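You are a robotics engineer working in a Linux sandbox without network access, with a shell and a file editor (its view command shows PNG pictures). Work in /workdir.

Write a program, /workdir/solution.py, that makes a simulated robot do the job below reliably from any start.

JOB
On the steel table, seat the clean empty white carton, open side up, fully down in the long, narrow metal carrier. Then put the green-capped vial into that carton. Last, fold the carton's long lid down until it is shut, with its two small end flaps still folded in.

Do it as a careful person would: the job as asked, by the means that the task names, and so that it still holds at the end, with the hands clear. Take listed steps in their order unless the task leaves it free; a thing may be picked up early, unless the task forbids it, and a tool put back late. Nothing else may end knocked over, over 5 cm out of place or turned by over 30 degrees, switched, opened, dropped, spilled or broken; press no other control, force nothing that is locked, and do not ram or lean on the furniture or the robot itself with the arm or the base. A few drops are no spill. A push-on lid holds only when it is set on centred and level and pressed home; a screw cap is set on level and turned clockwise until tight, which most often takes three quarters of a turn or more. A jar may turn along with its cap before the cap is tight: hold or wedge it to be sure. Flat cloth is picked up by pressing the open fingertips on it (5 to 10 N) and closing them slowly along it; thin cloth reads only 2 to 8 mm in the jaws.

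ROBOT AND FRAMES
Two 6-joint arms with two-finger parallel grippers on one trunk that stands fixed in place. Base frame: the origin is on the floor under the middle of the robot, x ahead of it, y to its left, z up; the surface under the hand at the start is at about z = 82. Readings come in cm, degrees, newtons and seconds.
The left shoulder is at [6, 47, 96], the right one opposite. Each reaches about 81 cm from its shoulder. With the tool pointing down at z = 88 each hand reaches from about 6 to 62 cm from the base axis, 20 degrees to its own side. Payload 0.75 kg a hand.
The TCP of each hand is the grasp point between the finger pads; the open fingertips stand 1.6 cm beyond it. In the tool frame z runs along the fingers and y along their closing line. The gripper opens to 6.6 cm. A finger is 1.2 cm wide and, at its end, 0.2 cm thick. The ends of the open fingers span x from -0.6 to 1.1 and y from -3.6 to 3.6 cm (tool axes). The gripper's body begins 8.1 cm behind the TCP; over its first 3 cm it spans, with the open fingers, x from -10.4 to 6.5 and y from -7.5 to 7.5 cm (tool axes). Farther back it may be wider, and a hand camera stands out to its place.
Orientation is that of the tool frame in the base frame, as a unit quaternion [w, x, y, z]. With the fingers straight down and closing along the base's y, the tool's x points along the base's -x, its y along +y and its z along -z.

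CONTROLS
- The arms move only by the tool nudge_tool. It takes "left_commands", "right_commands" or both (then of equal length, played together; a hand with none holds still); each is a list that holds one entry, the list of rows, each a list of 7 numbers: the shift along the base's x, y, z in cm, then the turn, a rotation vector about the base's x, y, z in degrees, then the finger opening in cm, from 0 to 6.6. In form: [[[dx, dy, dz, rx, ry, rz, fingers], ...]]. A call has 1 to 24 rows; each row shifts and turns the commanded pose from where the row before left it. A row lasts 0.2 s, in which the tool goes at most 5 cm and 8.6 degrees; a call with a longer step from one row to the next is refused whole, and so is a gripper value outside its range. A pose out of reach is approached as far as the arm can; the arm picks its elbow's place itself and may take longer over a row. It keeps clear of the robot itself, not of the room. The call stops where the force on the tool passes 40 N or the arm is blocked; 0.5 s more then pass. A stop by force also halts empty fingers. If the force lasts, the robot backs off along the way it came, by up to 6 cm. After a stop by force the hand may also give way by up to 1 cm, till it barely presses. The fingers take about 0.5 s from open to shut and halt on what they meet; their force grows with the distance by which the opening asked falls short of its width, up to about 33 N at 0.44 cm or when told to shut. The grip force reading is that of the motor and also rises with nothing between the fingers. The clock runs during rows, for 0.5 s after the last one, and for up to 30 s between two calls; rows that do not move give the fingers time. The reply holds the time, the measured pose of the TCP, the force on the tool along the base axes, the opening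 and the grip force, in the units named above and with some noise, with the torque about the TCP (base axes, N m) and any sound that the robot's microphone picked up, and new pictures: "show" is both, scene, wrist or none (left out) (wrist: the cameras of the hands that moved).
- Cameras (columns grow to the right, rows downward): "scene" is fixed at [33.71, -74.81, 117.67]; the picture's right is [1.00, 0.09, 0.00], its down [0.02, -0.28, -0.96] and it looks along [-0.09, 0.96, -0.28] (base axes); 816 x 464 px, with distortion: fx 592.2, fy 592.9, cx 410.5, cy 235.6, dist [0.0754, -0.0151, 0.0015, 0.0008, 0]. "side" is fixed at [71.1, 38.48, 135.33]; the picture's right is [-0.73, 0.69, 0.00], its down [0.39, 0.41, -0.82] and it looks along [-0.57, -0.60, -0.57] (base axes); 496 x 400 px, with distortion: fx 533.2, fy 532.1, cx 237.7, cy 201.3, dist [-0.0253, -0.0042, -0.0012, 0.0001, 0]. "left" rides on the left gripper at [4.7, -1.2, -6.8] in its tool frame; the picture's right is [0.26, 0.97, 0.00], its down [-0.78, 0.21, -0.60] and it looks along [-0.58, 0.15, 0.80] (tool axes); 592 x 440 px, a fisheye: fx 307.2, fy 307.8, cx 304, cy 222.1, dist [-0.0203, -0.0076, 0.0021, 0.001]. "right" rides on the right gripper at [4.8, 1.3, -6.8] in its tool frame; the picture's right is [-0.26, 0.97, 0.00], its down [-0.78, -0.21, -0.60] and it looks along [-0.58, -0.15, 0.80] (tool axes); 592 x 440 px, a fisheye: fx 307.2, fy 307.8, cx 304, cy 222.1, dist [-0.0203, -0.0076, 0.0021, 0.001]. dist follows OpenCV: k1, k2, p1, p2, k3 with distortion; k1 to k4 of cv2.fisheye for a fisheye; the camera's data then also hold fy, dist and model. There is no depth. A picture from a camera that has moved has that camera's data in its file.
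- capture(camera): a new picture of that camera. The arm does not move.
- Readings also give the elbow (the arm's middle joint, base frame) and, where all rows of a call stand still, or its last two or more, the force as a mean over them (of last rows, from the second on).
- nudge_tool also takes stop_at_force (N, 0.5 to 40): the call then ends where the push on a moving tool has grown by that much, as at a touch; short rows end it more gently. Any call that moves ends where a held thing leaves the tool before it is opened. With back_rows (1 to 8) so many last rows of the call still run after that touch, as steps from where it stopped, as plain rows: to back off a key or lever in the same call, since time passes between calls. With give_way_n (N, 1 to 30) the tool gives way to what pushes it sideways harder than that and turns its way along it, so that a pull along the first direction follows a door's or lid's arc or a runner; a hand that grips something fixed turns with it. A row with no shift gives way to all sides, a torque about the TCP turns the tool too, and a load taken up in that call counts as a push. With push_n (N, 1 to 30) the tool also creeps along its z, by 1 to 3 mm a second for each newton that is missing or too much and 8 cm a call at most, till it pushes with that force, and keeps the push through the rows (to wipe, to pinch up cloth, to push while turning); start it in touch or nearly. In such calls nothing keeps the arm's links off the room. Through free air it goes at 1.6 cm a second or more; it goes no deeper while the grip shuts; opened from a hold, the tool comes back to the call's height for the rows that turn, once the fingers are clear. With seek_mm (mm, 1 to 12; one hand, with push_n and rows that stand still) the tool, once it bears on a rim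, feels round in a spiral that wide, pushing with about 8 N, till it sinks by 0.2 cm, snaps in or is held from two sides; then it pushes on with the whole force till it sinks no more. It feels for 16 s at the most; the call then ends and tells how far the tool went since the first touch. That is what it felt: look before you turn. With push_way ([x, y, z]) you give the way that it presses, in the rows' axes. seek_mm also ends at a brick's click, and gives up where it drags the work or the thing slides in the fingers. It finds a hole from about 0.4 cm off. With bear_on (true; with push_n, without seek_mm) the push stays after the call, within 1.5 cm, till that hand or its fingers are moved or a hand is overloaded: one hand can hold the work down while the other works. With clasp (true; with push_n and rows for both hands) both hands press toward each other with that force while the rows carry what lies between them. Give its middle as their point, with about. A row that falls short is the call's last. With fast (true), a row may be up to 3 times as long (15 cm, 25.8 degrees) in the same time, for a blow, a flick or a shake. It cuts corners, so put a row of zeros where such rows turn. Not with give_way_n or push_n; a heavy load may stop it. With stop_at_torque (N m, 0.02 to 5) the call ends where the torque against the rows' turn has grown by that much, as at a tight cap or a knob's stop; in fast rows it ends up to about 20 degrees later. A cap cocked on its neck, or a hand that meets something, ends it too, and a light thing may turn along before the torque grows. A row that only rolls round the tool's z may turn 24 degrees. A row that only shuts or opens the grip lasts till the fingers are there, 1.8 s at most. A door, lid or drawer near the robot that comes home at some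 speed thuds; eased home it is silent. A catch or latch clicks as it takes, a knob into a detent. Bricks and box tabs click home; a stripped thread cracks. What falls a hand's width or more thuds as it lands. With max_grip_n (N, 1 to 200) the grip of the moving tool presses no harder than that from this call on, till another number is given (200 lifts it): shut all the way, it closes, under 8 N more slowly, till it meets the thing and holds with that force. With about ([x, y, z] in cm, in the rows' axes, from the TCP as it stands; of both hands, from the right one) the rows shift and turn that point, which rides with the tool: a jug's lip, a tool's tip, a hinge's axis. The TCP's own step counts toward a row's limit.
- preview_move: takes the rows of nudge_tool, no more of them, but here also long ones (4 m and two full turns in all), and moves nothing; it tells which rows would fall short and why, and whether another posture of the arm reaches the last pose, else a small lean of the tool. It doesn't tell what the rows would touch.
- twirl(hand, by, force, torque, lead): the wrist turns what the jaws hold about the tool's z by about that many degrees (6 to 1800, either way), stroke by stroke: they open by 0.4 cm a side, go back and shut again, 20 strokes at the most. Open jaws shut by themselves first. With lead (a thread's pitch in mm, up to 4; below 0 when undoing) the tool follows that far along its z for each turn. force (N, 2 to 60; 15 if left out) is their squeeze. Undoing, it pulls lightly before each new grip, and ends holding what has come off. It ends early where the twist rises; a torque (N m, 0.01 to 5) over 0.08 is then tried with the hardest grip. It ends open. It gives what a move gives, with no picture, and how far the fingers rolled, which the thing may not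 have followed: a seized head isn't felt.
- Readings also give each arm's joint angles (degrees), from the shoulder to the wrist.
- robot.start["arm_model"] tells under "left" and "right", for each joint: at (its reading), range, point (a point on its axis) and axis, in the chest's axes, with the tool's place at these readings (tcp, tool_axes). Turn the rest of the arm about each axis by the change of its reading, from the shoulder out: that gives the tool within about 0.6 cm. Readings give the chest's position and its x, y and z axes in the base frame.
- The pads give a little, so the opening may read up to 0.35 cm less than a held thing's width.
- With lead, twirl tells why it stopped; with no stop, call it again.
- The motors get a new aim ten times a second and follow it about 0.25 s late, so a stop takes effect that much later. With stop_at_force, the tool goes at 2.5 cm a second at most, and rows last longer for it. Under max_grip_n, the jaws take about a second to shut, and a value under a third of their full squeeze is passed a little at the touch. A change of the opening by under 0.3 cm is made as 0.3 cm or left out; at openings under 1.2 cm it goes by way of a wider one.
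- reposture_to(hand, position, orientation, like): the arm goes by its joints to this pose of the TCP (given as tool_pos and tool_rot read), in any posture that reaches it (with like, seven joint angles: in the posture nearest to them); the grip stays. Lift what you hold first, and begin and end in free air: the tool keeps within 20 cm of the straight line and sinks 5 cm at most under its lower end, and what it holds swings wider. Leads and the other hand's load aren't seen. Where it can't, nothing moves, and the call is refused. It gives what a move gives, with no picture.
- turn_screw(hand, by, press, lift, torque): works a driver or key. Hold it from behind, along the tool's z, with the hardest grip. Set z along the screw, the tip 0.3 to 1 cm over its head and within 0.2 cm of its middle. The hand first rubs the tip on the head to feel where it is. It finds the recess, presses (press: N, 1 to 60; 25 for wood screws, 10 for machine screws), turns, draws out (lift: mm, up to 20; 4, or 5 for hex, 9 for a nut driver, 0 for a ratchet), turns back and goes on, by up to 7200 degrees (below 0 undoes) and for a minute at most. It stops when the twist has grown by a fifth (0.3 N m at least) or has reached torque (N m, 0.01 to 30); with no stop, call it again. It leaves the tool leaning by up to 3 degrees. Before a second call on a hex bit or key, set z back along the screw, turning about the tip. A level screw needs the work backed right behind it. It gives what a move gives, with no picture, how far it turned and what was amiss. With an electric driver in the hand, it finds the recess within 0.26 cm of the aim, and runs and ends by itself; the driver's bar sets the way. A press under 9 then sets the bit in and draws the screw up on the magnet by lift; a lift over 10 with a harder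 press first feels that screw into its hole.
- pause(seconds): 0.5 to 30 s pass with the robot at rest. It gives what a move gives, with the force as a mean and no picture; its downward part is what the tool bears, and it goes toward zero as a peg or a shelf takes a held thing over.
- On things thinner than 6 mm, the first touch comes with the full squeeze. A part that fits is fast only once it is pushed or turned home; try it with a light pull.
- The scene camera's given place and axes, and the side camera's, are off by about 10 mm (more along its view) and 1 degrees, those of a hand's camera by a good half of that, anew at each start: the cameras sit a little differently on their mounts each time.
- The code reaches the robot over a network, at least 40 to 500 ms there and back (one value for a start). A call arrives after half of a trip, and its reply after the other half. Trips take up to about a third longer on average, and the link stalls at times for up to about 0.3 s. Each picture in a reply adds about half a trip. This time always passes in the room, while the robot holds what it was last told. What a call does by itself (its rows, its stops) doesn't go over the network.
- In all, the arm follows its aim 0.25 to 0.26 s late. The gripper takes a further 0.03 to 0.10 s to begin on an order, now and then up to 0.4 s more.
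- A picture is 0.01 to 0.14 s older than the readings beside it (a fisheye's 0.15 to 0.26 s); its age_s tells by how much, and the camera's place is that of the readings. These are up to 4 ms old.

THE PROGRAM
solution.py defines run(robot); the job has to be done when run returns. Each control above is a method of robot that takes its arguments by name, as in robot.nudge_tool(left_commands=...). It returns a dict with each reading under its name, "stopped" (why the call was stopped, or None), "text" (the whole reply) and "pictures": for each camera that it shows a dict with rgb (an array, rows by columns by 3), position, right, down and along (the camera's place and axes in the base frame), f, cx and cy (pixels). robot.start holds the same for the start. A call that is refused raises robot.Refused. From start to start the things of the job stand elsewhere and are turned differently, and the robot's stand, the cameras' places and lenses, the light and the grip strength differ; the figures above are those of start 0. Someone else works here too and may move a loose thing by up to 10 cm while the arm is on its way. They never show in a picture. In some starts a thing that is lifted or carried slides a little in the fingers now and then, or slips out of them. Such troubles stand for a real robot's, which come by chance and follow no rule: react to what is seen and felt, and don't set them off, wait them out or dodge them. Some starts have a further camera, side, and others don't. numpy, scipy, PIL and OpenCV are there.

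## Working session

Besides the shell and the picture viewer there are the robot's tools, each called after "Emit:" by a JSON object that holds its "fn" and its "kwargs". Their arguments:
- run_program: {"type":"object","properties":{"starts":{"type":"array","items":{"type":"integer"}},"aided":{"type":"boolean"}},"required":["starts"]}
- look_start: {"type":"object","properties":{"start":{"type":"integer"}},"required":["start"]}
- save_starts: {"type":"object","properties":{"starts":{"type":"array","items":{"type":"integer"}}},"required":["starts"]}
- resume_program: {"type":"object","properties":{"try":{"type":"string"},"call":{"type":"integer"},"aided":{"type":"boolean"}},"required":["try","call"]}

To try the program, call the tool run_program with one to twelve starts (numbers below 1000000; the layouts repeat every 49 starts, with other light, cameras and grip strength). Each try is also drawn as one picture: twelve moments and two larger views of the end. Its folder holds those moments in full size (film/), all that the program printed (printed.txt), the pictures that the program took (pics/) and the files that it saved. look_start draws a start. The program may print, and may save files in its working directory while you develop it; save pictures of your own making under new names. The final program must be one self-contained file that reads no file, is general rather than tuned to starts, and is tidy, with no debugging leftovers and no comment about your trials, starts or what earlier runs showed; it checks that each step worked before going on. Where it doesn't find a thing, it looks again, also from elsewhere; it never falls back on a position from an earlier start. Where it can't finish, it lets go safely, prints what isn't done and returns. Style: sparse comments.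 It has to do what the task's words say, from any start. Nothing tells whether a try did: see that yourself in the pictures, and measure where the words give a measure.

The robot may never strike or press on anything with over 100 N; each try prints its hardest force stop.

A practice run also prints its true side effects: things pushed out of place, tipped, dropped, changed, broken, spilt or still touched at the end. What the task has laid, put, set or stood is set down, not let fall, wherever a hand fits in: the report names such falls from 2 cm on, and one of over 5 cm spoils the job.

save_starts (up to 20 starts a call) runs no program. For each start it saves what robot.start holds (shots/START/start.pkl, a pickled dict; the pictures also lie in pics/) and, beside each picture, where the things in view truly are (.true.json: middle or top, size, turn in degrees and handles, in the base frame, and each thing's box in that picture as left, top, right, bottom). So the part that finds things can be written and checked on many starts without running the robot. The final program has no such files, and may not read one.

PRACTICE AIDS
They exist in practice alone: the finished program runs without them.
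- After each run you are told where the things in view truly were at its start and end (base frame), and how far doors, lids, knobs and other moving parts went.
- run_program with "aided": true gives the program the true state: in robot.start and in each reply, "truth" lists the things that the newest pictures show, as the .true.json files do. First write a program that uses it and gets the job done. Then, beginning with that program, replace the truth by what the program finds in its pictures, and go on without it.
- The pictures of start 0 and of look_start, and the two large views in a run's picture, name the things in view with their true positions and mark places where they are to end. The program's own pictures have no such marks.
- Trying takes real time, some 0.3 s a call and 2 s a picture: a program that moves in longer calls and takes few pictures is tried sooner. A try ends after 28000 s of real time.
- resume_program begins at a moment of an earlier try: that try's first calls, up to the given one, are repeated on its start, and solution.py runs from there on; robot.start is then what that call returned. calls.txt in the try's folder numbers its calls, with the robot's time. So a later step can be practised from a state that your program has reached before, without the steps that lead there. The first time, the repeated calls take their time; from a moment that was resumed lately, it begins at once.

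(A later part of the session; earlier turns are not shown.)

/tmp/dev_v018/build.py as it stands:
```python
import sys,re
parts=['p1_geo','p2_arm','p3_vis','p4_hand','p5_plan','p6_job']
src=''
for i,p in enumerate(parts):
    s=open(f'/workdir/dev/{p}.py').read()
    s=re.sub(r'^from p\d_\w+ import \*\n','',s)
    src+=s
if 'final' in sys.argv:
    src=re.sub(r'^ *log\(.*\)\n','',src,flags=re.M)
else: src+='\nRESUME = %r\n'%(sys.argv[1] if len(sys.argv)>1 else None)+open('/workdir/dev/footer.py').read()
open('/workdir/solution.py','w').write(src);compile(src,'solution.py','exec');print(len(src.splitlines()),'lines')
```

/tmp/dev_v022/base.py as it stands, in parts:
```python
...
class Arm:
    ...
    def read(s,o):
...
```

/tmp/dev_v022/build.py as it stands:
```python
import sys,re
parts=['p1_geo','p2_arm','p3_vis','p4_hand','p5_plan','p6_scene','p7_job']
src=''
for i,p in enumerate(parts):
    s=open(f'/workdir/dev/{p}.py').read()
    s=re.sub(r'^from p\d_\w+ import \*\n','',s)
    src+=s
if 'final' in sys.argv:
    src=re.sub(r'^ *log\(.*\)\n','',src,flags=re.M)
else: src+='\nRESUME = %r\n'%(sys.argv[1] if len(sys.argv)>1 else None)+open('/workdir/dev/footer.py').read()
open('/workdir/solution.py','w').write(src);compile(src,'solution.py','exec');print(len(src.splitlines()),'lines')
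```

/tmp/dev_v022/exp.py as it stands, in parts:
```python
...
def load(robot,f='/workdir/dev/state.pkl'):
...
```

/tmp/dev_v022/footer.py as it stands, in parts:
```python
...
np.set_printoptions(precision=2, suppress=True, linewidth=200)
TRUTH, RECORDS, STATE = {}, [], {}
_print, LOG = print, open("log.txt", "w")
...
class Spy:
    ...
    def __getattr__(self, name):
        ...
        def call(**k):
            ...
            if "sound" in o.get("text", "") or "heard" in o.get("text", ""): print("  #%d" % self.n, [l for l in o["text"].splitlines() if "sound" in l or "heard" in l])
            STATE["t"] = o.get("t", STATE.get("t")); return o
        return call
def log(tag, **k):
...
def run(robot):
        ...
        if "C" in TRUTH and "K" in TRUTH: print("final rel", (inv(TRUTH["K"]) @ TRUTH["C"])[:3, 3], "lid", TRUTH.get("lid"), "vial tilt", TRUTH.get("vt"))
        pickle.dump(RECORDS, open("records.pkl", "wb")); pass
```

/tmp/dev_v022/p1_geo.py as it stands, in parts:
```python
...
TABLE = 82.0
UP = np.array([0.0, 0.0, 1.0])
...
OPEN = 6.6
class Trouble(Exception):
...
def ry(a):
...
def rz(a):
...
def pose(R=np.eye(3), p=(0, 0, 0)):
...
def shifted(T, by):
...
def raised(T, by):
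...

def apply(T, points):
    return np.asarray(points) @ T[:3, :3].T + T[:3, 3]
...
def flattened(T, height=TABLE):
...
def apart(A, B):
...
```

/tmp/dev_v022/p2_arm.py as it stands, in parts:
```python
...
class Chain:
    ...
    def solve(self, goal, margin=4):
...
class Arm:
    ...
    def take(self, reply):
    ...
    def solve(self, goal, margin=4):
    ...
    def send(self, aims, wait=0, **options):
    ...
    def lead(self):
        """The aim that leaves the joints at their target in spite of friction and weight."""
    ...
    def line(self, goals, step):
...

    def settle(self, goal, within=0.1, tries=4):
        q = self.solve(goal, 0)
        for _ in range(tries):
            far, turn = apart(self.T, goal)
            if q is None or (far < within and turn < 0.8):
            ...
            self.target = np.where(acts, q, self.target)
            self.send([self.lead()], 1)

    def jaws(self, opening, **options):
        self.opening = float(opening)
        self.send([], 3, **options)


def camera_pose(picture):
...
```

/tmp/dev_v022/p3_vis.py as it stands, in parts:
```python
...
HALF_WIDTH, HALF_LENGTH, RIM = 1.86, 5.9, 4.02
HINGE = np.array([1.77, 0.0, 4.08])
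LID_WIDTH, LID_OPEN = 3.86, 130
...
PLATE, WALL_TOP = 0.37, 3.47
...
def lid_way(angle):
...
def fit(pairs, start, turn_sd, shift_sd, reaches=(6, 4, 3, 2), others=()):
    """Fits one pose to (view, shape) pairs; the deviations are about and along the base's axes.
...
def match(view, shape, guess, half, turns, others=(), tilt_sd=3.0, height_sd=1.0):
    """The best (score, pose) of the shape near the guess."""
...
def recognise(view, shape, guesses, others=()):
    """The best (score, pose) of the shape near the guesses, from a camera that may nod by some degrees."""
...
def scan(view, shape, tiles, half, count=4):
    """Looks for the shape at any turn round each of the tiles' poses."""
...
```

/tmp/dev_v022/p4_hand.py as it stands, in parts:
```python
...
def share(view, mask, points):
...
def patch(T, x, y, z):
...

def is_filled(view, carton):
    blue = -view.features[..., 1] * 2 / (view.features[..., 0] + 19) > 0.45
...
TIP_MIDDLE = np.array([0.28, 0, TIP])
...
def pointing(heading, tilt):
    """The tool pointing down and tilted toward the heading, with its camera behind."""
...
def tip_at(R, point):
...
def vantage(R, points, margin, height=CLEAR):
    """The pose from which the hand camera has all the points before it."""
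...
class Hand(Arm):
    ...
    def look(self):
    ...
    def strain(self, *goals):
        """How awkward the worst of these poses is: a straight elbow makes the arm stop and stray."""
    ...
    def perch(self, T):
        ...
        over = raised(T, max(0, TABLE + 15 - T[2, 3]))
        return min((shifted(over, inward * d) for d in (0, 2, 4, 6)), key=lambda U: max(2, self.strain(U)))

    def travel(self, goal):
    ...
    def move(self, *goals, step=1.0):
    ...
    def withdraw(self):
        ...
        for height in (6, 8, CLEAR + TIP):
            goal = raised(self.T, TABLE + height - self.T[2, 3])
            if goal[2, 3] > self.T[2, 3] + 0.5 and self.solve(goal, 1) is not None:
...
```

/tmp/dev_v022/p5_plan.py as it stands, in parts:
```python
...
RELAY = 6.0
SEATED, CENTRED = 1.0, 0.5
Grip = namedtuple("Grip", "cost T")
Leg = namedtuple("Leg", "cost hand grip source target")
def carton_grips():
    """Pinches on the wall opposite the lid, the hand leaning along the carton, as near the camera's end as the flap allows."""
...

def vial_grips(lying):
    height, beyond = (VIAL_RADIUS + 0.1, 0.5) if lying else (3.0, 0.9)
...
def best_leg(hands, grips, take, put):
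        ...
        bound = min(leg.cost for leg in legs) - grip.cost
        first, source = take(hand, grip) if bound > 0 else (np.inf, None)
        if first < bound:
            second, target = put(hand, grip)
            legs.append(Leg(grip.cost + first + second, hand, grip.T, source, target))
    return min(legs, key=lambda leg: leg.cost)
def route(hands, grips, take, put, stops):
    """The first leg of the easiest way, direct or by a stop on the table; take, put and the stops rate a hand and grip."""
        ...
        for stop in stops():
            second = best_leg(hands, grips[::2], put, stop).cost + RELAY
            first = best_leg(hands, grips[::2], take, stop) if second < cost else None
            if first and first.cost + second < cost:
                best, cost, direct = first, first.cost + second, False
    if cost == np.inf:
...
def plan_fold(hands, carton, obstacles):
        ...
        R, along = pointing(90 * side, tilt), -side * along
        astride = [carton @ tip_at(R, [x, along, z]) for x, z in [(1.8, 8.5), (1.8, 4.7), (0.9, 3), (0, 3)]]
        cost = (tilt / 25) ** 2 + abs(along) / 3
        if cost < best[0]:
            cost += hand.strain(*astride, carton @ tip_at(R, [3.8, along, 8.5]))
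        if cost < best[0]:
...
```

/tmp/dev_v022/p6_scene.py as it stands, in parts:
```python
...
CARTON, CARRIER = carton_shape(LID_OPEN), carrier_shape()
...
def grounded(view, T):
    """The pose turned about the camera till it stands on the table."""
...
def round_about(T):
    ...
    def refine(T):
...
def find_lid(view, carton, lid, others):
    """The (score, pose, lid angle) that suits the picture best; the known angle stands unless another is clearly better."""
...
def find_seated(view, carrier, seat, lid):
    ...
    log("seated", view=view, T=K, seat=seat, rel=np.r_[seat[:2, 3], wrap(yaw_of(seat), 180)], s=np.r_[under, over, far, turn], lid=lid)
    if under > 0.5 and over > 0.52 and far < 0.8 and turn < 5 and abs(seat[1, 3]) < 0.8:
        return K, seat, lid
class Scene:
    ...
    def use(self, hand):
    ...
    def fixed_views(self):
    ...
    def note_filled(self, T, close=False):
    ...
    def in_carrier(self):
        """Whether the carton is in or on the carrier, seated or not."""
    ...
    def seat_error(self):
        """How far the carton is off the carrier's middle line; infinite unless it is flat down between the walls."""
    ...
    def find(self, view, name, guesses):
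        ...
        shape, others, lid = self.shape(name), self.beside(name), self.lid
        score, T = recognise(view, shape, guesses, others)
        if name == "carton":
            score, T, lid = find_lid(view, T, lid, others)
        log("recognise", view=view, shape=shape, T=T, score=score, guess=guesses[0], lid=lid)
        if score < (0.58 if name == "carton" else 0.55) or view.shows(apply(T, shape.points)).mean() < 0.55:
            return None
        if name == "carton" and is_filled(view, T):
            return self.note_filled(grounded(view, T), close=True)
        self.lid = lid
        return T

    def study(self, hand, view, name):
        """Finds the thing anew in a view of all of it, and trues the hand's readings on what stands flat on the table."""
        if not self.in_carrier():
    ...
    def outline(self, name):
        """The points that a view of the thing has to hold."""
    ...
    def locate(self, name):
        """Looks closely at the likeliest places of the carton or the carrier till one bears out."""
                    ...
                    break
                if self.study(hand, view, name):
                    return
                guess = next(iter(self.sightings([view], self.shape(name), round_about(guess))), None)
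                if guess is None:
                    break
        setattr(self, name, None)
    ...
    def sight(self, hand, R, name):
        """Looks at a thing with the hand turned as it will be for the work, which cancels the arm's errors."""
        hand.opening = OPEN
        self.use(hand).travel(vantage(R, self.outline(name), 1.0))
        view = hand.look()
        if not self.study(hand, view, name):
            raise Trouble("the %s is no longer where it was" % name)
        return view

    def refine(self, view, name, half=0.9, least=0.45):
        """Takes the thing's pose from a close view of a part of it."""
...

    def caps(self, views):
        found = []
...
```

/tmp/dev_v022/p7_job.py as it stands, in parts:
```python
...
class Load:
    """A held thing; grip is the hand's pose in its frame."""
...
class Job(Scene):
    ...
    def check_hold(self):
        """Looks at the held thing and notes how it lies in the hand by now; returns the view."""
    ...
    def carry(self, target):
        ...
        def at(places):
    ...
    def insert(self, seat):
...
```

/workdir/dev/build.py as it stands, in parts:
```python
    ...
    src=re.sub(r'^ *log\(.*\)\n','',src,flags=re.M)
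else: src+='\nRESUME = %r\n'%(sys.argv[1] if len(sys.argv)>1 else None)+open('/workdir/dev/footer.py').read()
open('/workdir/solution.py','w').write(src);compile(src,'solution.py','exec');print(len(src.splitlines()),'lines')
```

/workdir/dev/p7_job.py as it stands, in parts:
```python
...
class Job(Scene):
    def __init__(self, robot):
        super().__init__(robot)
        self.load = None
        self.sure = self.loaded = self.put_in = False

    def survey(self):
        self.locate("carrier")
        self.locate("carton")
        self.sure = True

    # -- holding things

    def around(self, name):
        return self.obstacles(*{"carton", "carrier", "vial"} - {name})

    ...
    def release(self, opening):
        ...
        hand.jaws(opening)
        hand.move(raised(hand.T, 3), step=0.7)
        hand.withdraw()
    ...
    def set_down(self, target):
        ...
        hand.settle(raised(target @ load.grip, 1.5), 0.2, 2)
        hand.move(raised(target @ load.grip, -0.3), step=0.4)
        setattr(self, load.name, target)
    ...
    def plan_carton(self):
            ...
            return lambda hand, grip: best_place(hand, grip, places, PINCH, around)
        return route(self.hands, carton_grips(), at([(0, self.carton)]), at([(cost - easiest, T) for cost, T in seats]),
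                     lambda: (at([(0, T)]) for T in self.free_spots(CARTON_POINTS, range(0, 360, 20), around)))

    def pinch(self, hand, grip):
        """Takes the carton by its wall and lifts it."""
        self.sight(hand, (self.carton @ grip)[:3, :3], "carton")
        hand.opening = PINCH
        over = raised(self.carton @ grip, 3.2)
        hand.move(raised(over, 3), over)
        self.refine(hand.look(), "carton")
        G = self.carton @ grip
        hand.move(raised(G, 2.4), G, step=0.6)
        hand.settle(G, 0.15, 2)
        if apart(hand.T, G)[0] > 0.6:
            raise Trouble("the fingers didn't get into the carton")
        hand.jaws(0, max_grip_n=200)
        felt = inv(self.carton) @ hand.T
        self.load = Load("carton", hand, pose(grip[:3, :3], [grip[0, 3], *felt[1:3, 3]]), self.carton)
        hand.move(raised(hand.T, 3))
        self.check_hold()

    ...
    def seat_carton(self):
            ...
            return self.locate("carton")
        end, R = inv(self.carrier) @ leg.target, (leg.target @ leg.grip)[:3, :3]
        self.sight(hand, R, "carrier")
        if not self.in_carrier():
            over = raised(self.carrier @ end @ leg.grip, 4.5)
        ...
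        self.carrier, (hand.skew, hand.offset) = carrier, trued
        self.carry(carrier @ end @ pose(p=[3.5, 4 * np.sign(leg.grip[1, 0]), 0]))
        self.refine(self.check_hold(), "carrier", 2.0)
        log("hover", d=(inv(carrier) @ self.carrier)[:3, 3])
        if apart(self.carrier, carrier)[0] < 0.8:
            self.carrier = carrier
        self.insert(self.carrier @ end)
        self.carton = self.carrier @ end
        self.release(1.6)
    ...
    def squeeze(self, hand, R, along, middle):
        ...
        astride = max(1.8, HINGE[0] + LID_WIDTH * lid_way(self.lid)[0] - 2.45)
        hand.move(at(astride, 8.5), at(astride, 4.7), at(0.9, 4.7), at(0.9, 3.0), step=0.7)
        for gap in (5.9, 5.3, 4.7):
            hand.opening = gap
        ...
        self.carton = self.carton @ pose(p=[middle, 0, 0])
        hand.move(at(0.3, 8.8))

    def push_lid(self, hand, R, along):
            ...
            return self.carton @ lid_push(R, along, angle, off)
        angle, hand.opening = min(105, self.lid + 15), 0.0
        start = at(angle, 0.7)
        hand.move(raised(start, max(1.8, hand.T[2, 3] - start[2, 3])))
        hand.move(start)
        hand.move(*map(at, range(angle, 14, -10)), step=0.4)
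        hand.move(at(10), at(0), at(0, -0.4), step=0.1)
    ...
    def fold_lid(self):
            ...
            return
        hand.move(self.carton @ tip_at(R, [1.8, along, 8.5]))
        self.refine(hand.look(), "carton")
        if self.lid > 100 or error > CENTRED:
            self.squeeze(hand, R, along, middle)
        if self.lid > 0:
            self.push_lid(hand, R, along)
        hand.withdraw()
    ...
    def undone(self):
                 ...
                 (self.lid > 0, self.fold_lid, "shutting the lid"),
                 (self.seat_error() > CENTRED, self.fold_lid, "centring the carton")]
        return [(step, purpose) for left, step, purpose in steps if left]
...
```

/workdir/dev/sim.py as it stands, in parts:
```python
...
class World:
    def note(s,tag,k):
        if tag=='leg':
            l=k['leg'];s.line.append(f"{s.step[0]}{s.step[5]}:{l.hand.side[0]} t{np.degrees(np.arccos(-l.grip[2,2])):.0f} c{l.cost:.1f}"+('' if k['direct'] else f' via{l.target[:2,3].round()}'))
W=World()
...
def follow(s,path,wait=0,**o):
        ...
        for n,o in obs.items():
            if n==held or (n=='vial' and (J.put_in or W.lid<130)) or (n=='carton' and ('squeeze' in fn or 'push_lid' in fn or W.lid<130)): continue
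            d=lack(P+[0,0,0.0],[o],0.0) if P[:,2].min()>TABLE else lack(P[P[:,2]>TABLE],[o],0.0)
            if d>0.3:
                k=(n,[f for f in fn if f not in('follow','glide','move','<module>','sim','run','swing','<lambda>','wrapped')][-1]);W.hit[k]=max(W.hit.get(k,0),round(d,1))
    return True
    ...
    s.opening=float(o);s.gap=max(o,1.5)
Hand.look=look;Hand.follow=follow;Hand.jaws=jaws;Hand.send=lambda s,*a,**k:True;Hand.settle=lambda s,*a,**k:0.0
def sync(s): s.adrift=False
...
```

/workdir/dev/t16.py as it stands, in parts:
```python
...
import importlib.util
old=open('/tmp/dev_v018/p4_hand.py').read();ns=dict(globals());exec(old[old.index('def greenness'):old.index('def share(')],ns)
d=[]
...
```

```bash
cd /workdir/dev && python - <<'E'
def sub(p,a,b,n=1):
    s=open(p).read();assert s.count(a)>=1,(p,a);assert n==0 or s.count(a)==n,(p,a,s.count(a));open(p,'w').write(s.replace(a,b))
# --- geometry
sub('p1_geo.py','''def apply(T, points):''','''def backed(T, by):
    """The hand's pose raised in the plane of its fingers, so that they slide off what is between them."""
    way = UP - T[2, 1] * T[:3, 1]
    return shifted(T, way * by / way[2])


def apply(T, points):''')
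# --- settle
sub('p2_arm.py','''    def settle(self, goal, within=0.1, tries=4):
        q = self.solve(goal, 0)
''','''    def settle(self, goal, within=0.1, tries=4):
        """Trims the aim till the readings agree with the goal; tells whether they came near it."""
        q, trim = self.solve(goal, 0), self.trim.copy()
''')
sub('p2_arm.py','''            self.send([self.lead()], 1)

''','''            self.send([self.lead()], 1)
        near = apart(self.T, goal)[0] < 0.6
        if not near:
            self.trim = trim
        return near

''')
# --- colours
sub('p4_hand.py','''def is_filled(view, carton):''','''def is_white(view, carton):
    """Whether the carton's top is bright at both ends, which the bare carrier isn't."""
    grey = view.features[..., 0]
    ends = np.concatenate([patch(carton, 1.0, (3.5 * s, 5.3 * s), RIM) for s in (-1, 1)])
    return share(view, grey > 0.95 * np.median(grey[view.free > 0]), ends) > 0.65


def is_filled(view, carton):''')
sub('p4_hand.py','for d in (0, 2, 4, 6)), key','for d in range(0, 13, 2)), key')
sub('p4_hand.py','''            goal = raised(self.T, TABLE + height - self.T[2, 3])''','''            goal = backed(self.T, TABLE + height - self.T[2, 3])''')
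# --- grips
sub('p5_plan.py','''def vial_grips(lying):''','''def lid_grips(lid):
    """Pinches on the open lid, to draw the carton out of a place where its wall can't be reached."""
    grips = []
    for side, tilt, back in product((1, -1), range(0, 46, 10), (1.5, 3.5)):
        point = HINGE + lid_way(lid) * (LID_WIDTH - 2 * np.cos(np.radians(tilt))) + [0, -side * back, 0]
        grips.append(Grip(5 + back / 2 + (tilt / 18) ** 2, tip_at(ry(lid - 90) @ pointing(90 * side, tilt), point)))
    return grips


def by_lid(grip):
    return abs(grip[2, 1]) > 0.05


def vial_grips(lying):''')
sub('p5_plan.py','''        first, source = take(hand, grip) if bound > 0 else (np.inf, None)
        if first < bound:
            second, target = put(hand, grip)
            legs.append(Leg(grip.cost + first + second, hand, grip.T, source, target))''','''        taking, source = take(hand, grip) if bound > 0 else (np.inf, None)
        if taking < bound:
            putting, target = put(hand, grip)
            legs.append(Leg(grip.cost + taking + putting, hand, grip.T, source, target))''')
sub('p5_plan.py','''            second = best_leg(hands, grips[::2], put, stop).cost + RELAY
            first = best_leg(hands, grips[::2], take, stop) if second < cost else None
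            if first and first.cost + second < cost:
                best, cost, direct = first, first.cost + second, False''','''            rest = best_leg(hands, grips, put, stop).cost + RELAY
            leg = best_leg(hands, grips, take, stop) if rest < cost else None
            if leg and leg.cost + rest < cost:
                best, cost, direct = leg, leg.cost + rest, False''')
sub('p5_plan.py','''        astride = [carton @ tip_at(R, [x, along, z]) for x, z in [(1.8, 8.5), (1.8, 4.7), (0.9, 3), (0, 3)]]''','''        astride = [carton @ tip_at(R, [x, along, z]) for x, z in [(1.8, 8.5), (1.8, 4.7), (0.9, 3), (0, 3), (0, 10)]]''')
sub('p5_plan.py','carton @ tip_at(R, [3.8, along, 8.5])','carton @ tip_at(R, [3.8, along, 9.5])')
# --- scene
sub('p6_scene.py','''    if under > 0.5 and over > 0.52 and far < 0.8 and turn < 5 and abs(seat[1, 3]) < 0.8:''','''    if under > 0.5 and over > 0.52 and far < 0.8 and turn < 5 and abs(seat[1, 3]) < 0.8 and is_white(view, C):''')
sub('p6_scene.py','''        score, T = recognise(view, shape, guesses, others)
        if name == "carton":
            score, T, lid = find_lid(view, T, lid, others)
''','''        score, T = recognise(view, shape, guesses, others)
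        if name == "carton":
            score, T, lid = find_lid(view, T, lid, others)
        elif not self.in_carrier():
            score, T = max((score + 0.02, T), match(view, shape, T @ pose(rz(180)), 1.5, (-2, 0, 2), others), key=first)
''')
sub('p6_scene.py','''            return self.note_filled(grounded(view, T), close=True)
        self.lid = lid
        return T
''','''            return self.note_filled(grounded(view, T), close=True)
        if name == "carton" and not is_white(view, T):
            return None
        self.lid = lid
        return T
''')
sub('p6_scene.py','''                if self.study(hand, view, name):
                    return
                guess =''','''                if self.study(hand, view, name):
                    return
                if name == "carton":
                    self.lid = LID_OPEN
                guess =''')
sub('p6_scene.py','''        """Looks at a thing with the hand turned as it will be for the work, which cancels the arm's errors."""
        hand.opening = OPEN
        self.use(hand).travel(vantage(R, self.outline(name), 1.0))
''','''        """Looks at a thing with the hand turned as it will be for the work, which cancels the arm's errors."""
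        places = [(abs(lean) / 6 + abs(aside) / 1.5, shifted(vantage(R @ ry(lean), self.outline(name), 1.0), aside * R[:, 1]))
                  for lean, aside in product(range(-30, 31, 5), range(-6, 7, 2)) if (R @ ry(lean))[2, 2] < -0.55]
        _, place = min(places, key=lambda pair: pair[0] + max(1, hand.strain(pair[1])))
        log("sight", cost=_, strain=hand.strain(place))
        hand.opening = OPEN
        self.use(hand).travel(place)
''')
sub('p6_scene.py','''    def caps(self, views):''','''    def carrier_marks(self):
        """Where each of the fixed cameras shows the carrier."""
        return [recognise(view, CARRIER, [self.carrier]) for view in self.fixed_views()]

    def carrier_left(self, marks):
        """Whether a fixed camera shows the carrier away from its mark."""
        for view, (score, mark) in zip(self.fixed_views(), marks):
            here, _ = fit([(view, CARRIER)], mark, [0.3] * 3, [0.2] * 3, (2,))
            log("mark", view=view, T=mark, score=score, here=here)
            if here < 0.75 * score and any(there > max(0.5, here + 0.1) and apart(flattened(T), flattened(mark))[0] > 1
                                           for there, T in scan(view, CARRIER, round_about(mark), 5.5)):
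                return True
        return False

    def caps(self, views):''')
# --- job
sub('p7_job.py','''        self.locate("carrier")
        self.locate("carton")
        self.sure = True''','''        try:
            self.locate("carrier")
        except Trouble:
            self.locate("carton")
            self.carrier = flattened(self.carton)
            self.locate("carrier")
        self.locate("carton")
        self.sure = True''')
sub('p7_job.py','hand.move(raised(hand.T, 3), step=0.7)','hand.move(backed(hand.T, 3), step=0.7)')
sub('p7_job.py','hand.move(raised(target @ load.grip, -0.3), step=0.4)','hand.move(raised(target @ load.grip, 0.2 if by_lid(load.grip) else -0.3), step=0.4)')
sub('p7_job.py','''        return route(self.hands, carton_grips(), at([(0, self.carton)]), at([(cost - easiest, T) for cost, T in seats]),
''','''
        def seat(hand, grip):
            return at([] if by_lid(grip.T) else [(cost - easiest, T) for cost, T in seats])(hand, grip)
        return route(self.hands, carton_grips() + lid_grips(self.lid), at([(0, self.carton)]), seat,
''')
sub('p7_job.py','''        """Takes the carton by its wall and lifts it."""''','''        """Takes the carton and lifts it."""''')
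sub('p7_job.py','''        over = raised(self.carton @ grip, 3.2)
        hand.move(raised(over, 3), over)
        self.refine(hand.look(), "carton")
        G = self.carton @ grip
        hand.move(raised(G, 2.4), G, step=0.6)
        hand.settle(G, 0.15, 2)
        if apart(hand.T, G)[0] > 0.6:
            raise Trouble("the fingers didn't get into the carton")
        hand.jaws(0, max_grip_n=200)
        felt = inv(self.carton) @ hand.T
        self.load = Load("carton", hand, pose(grip[:3, :3], [grip[0, 3], *felt[1:3, 3]]), self.carton)
        hand.move(raised(hand.T, 3))
''','''        over = backed(self.carton @ grip, 3.2)
        hand.move(raised(over, 3), over)
        self.refine(hand.look(), "carton")
        G = self.carton @ grip
        hand.move(backed(G, 2.4), G, step=0.6)
        if not hand.settle(G, 0.15, 2):
            raise Trouble("the fingers didn't get onto the carton")
        hand.jaws(0, max_grip_n=200)
        off = apply(inv(G), hand.T[:3, 3]) * [1, 0, 1]
        self.load = Load("carton", hand, shifted(grip, grip[:3, :3] @ off), self.carton)
        hand.move(backed(hand.T, 3))
''')
sub('p7_job.py','''        end, R = inv(self.carrier) @ leg.target, (leg.target @ leg.grip)[:3, :3]
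        self.sight(hand, R, "carrier")
''','''        R = (leg.target @ leg.grip)[:3, :3]
        self.sight(hand, R, "carrier")
        end = pose(rz(180 * (self.carrier[:3, 0] @ leg.target[:3, 0] < 0)), PLATE * UP)
        marks = self.carrier_marks()
''')
sub('p7_job.py','''        self.carry(carrier @ end @ pose(p=[3.5, 4 * np.sign(leg.grip[1, 0]), 0]))
        self.refine(self.check_hold(), "carrier", 2.0)
        log("hover", d=(inv(carrier) @ self.carrier)[:3, 3])
        if apart(self.carrier, carrier)[0] < 0.8:
            self.carrier = carrier
        self.insert(self.carrier @ end)
''','''        self.carry(carrier @ end)
        if self.carrier_left(marks):
            raise Trouble("the carrier was moved")
        self.insert(carrier @ end)
''')
sub('p7_job.py','''        hand.move(at(astride, 8.5), at(astride, 4.7), at(0.9, 4.7), at(0.9, 3.0), step=0.7)
''','''        hand.move(at(astride, 8.5), at(astride, 4.9), at(0.9, 4.9), step=0.7)
        hand.settle(at(0.9, 4.9), 0.15, 2)
        hand.move(at(0.9, 3.0), step=0.5)
        log("astride", at=apply(inv(self.carton) @ hand.T, TIP_MIDDLE))
        if apply(inv(self.carton) @ hand.T, TIP_MIDDLE)[2] > 3.8:
            raise Trouble("a finger landed on the carton")
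''')
sub('p7_job.py','''        hand.move(at(0.3, 8.8))''','''        hand.move(at(0.3, 10))''')
sub('p7_job.py','''        angle, hand.opening = min(105, self.lid + 15), 0.0
        start = at(angle, 0.7)
        hand.move(raised(start, max(1.8, hand.T[2, 3] - start[2, 3])))
        hand.move(start)
''','''        angle = min(105, self.lid + 15)
        start = at(angle, 0.7)
        hand.move(raised(start, max(1.8, hand.T[2, 3] - start[2, 3])))
        hand.jaws(0)
        hand.move(start)
''')
sub('p7_job.py','''            self.squeeze(hand, R, along, middle)
''','''            self.squeeze(hand, R, along, middle)
            self.squeezes += 1
''')
sub('p7_job.py','''(self.seat_error() > CENTRED, self.fold_lid''','''(self.seat_error() > CENTRED and self.squeezes < 2, self.fold_lid''')
sub('p7_job.py','''        self.load = None
        self.sure =''','''        self.load, self.squeezes = None, 0
        self.sure =''')
sub('p7_job.py','hand.move(self.carton @ tip_at(R, [1.8, along, 8.5]))','hand.move(self.carton @ tip_at(R, [1.8, along, 8.5 if self.lid > 115 else 9.5]))')
# --- trace
sub('footer.py','''            STATE["t"] = o.get''','''            TRACE.append((self.n, name, {a: o.get(a) for a in o if a.startswith(("left_", "right_")) or a == "t"}, dict(TRUTH), [(h.side, h.skew, h.offset, h.trim.copy(), h.target) for h in getattr(STATE["job"], "hands", [])]))
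            STATE["t"] = o.get''')
sub('footer.py','TRUTH, RECORDS, STATE = {}, [], {}','TRUTH, RECORDS, STATE, TRACE = {}, [], {}, []')
sub('footer.py','''"wb")); pass''','''"wb")); pickle.dump(TRACE, open("trace.pkl", "wb"))''')
sub('sim.py','Hand.settle=lambda s,*a,**k:0.0','Hand.settle=lambda s,*a,**k:True')
sub('sim.py',"    if tag=='leg':","    if tag=='sight' and (k['cost']>0 or k['strain']>3): s.line.append(f\"<{k['cost']:.1f}/{k['strain']:.0f}>\")\n        if tag=='leg':")
sub('sim.py',"if n==held or","if n==held or (n=='carrier' and 'insert' in fn) or (n=='vial' and 'release' in fn) or")
sub('sim.py',"f\"{s.step[0]}{s.step[5]}:{l.hand.side[0]} t","f\"{s.step[0]}{s.step[5]}:{l.hand.side[0]}{' LID' if by_lid(l.grip) else ''} t")
sub('sim.py',"s.line.append(f\"<","s.line.append(f\"<")
E
sed -i 's/round(d,1))/round(float(d),1))/' sim.py
cat > simall.sh <<'E'
#!/bin/bash
cd /workdir/dev; (OMP_NUM_THREADS=1 python sim.py "range(0,49,2)" > /tmp/s0.txt 2>&1 & OMP_NUM_THREADS=1 python sim.py "range(1,49,2)" > /tmp/s1.txt 2>&1; wait); sort -n /tmp/s0.txt /tmp/s1.txt | cut -c1-260
E
bash simall.sh | grep -E '<|!!|\{|via|\[|rror|e[23][0-9] '
```

```text
 1 sc:l t20 c5.5 <1.7/1> lv:l t30 c2.5 L:r t40 a0 e50  1s
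 4 sc:l t10 c0.8 <1.3/1> <1.3/2> lv:l t35 c3.6 L:r t25 a0 e49  1s
 8 sc:l t20 c6.8 via[40. -3.] sc:r t5 c0.1 lv:r t0 c0.0 L:r t5 a0 e53  1s
13 sc:l t20 c6.5 <1.7/1> <2.5/1> lv:r t25 c1.7 L:r t30 a0 e39  1s
14 sc:l t5 c6.4 via[32.  3.] sc:r t10 c0.1 lv:r t0 c0.0 L:r t0 a0 e58  1s
15 sc:l t5 c1.1 <2.5/1> <2.5/1> lv:l t30 c2.0 L:l t5 a0 e49  1s
18 sc:l t15 c10.5 via[46.  6.] sc:r t35 c4.2 lv:r t20 c0.9 L:r t35 a0 e49  1s
19 sc:l t40 c5.9 <1.7/1> lv:l t40 c8.7 drop1.2 L:l t45 a3 e50  1s
21 sc:l t35 c5.1 <4.2/1> lv:r t0 c0.0 L:r t0 a0 e50  1s
24 sc:r t20 c1.5 <1.3/1> lv:r t0 c0.0 L:r t0 a0 e53  1s
25 sc:l t5 c6.1 via[33.  0.] sc:r t10 c0.1 lv:r t5 c0.1 L:r t10 a0 e54  2s
28 sc:l LID t54 c19.0 via[48. 12.] sc:l t10 c1.7 lv:r t30 c2.6 L:l t0 a0 e40 {('carton', 'pinch'): 2.2, ('carton', 'release'): 1.5} 1s
31 sc:l t5 c25.9 via[45.  9.] sc:l t45 c19.7 <4.0/1> lv:r t0 c15.5 via[42. -9.] lv:l t45 c9.5 drop1.5 L:l t40 a3 e45 {('F', 'squeeze'): 0.9} 3s
32 sc:l t10 c16.2 via[47. 12.] sc:l t45 c9.7 <4.8/1> lv:r t10 c12.5 via[44. -6.] lv:l t40 c6.3 drop0.9 L:r t45 a3 e42  2s
33 sc:l t45 c7.2 <1.3/0> lv:r t20 c0.9 L:r t20 a0 e49  1s
34 sc:l t5 c6.4 via[34.  6.] sc:r t15 c0.4 lv:r t0 c0.0 L:r t0 a0 e57  2s
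38 sc:l t25 c2.9 <0.8/1> lv:r t20 c0.9 L:r t20 a0 e49  1s
39 sc:l t5 c6.0 via[28.  3.] sc:r t5 c0.0 lv:r t0 c0.0 L:r t0 a0 e61  1s
40 sc:l t10 c2.3 lv:r t10 c6.8 via[38.  0.] lv:l t15 c0.5 L:l t30 a0 e43  2s
41 sc:l t10 c1.6 <2.2/1> <2.5/1> lv:r t0 c0.0 L:r t0 a0 e49  1s
45 sc:l t5 c6.4 via[34.  6.] sc:r t15 c0.4 lv:r t0 c0.0 L:r t0 a0 e58  2s
```

```bash
cd /workdir && python dev/build.py
```

```text
1797 lines
```

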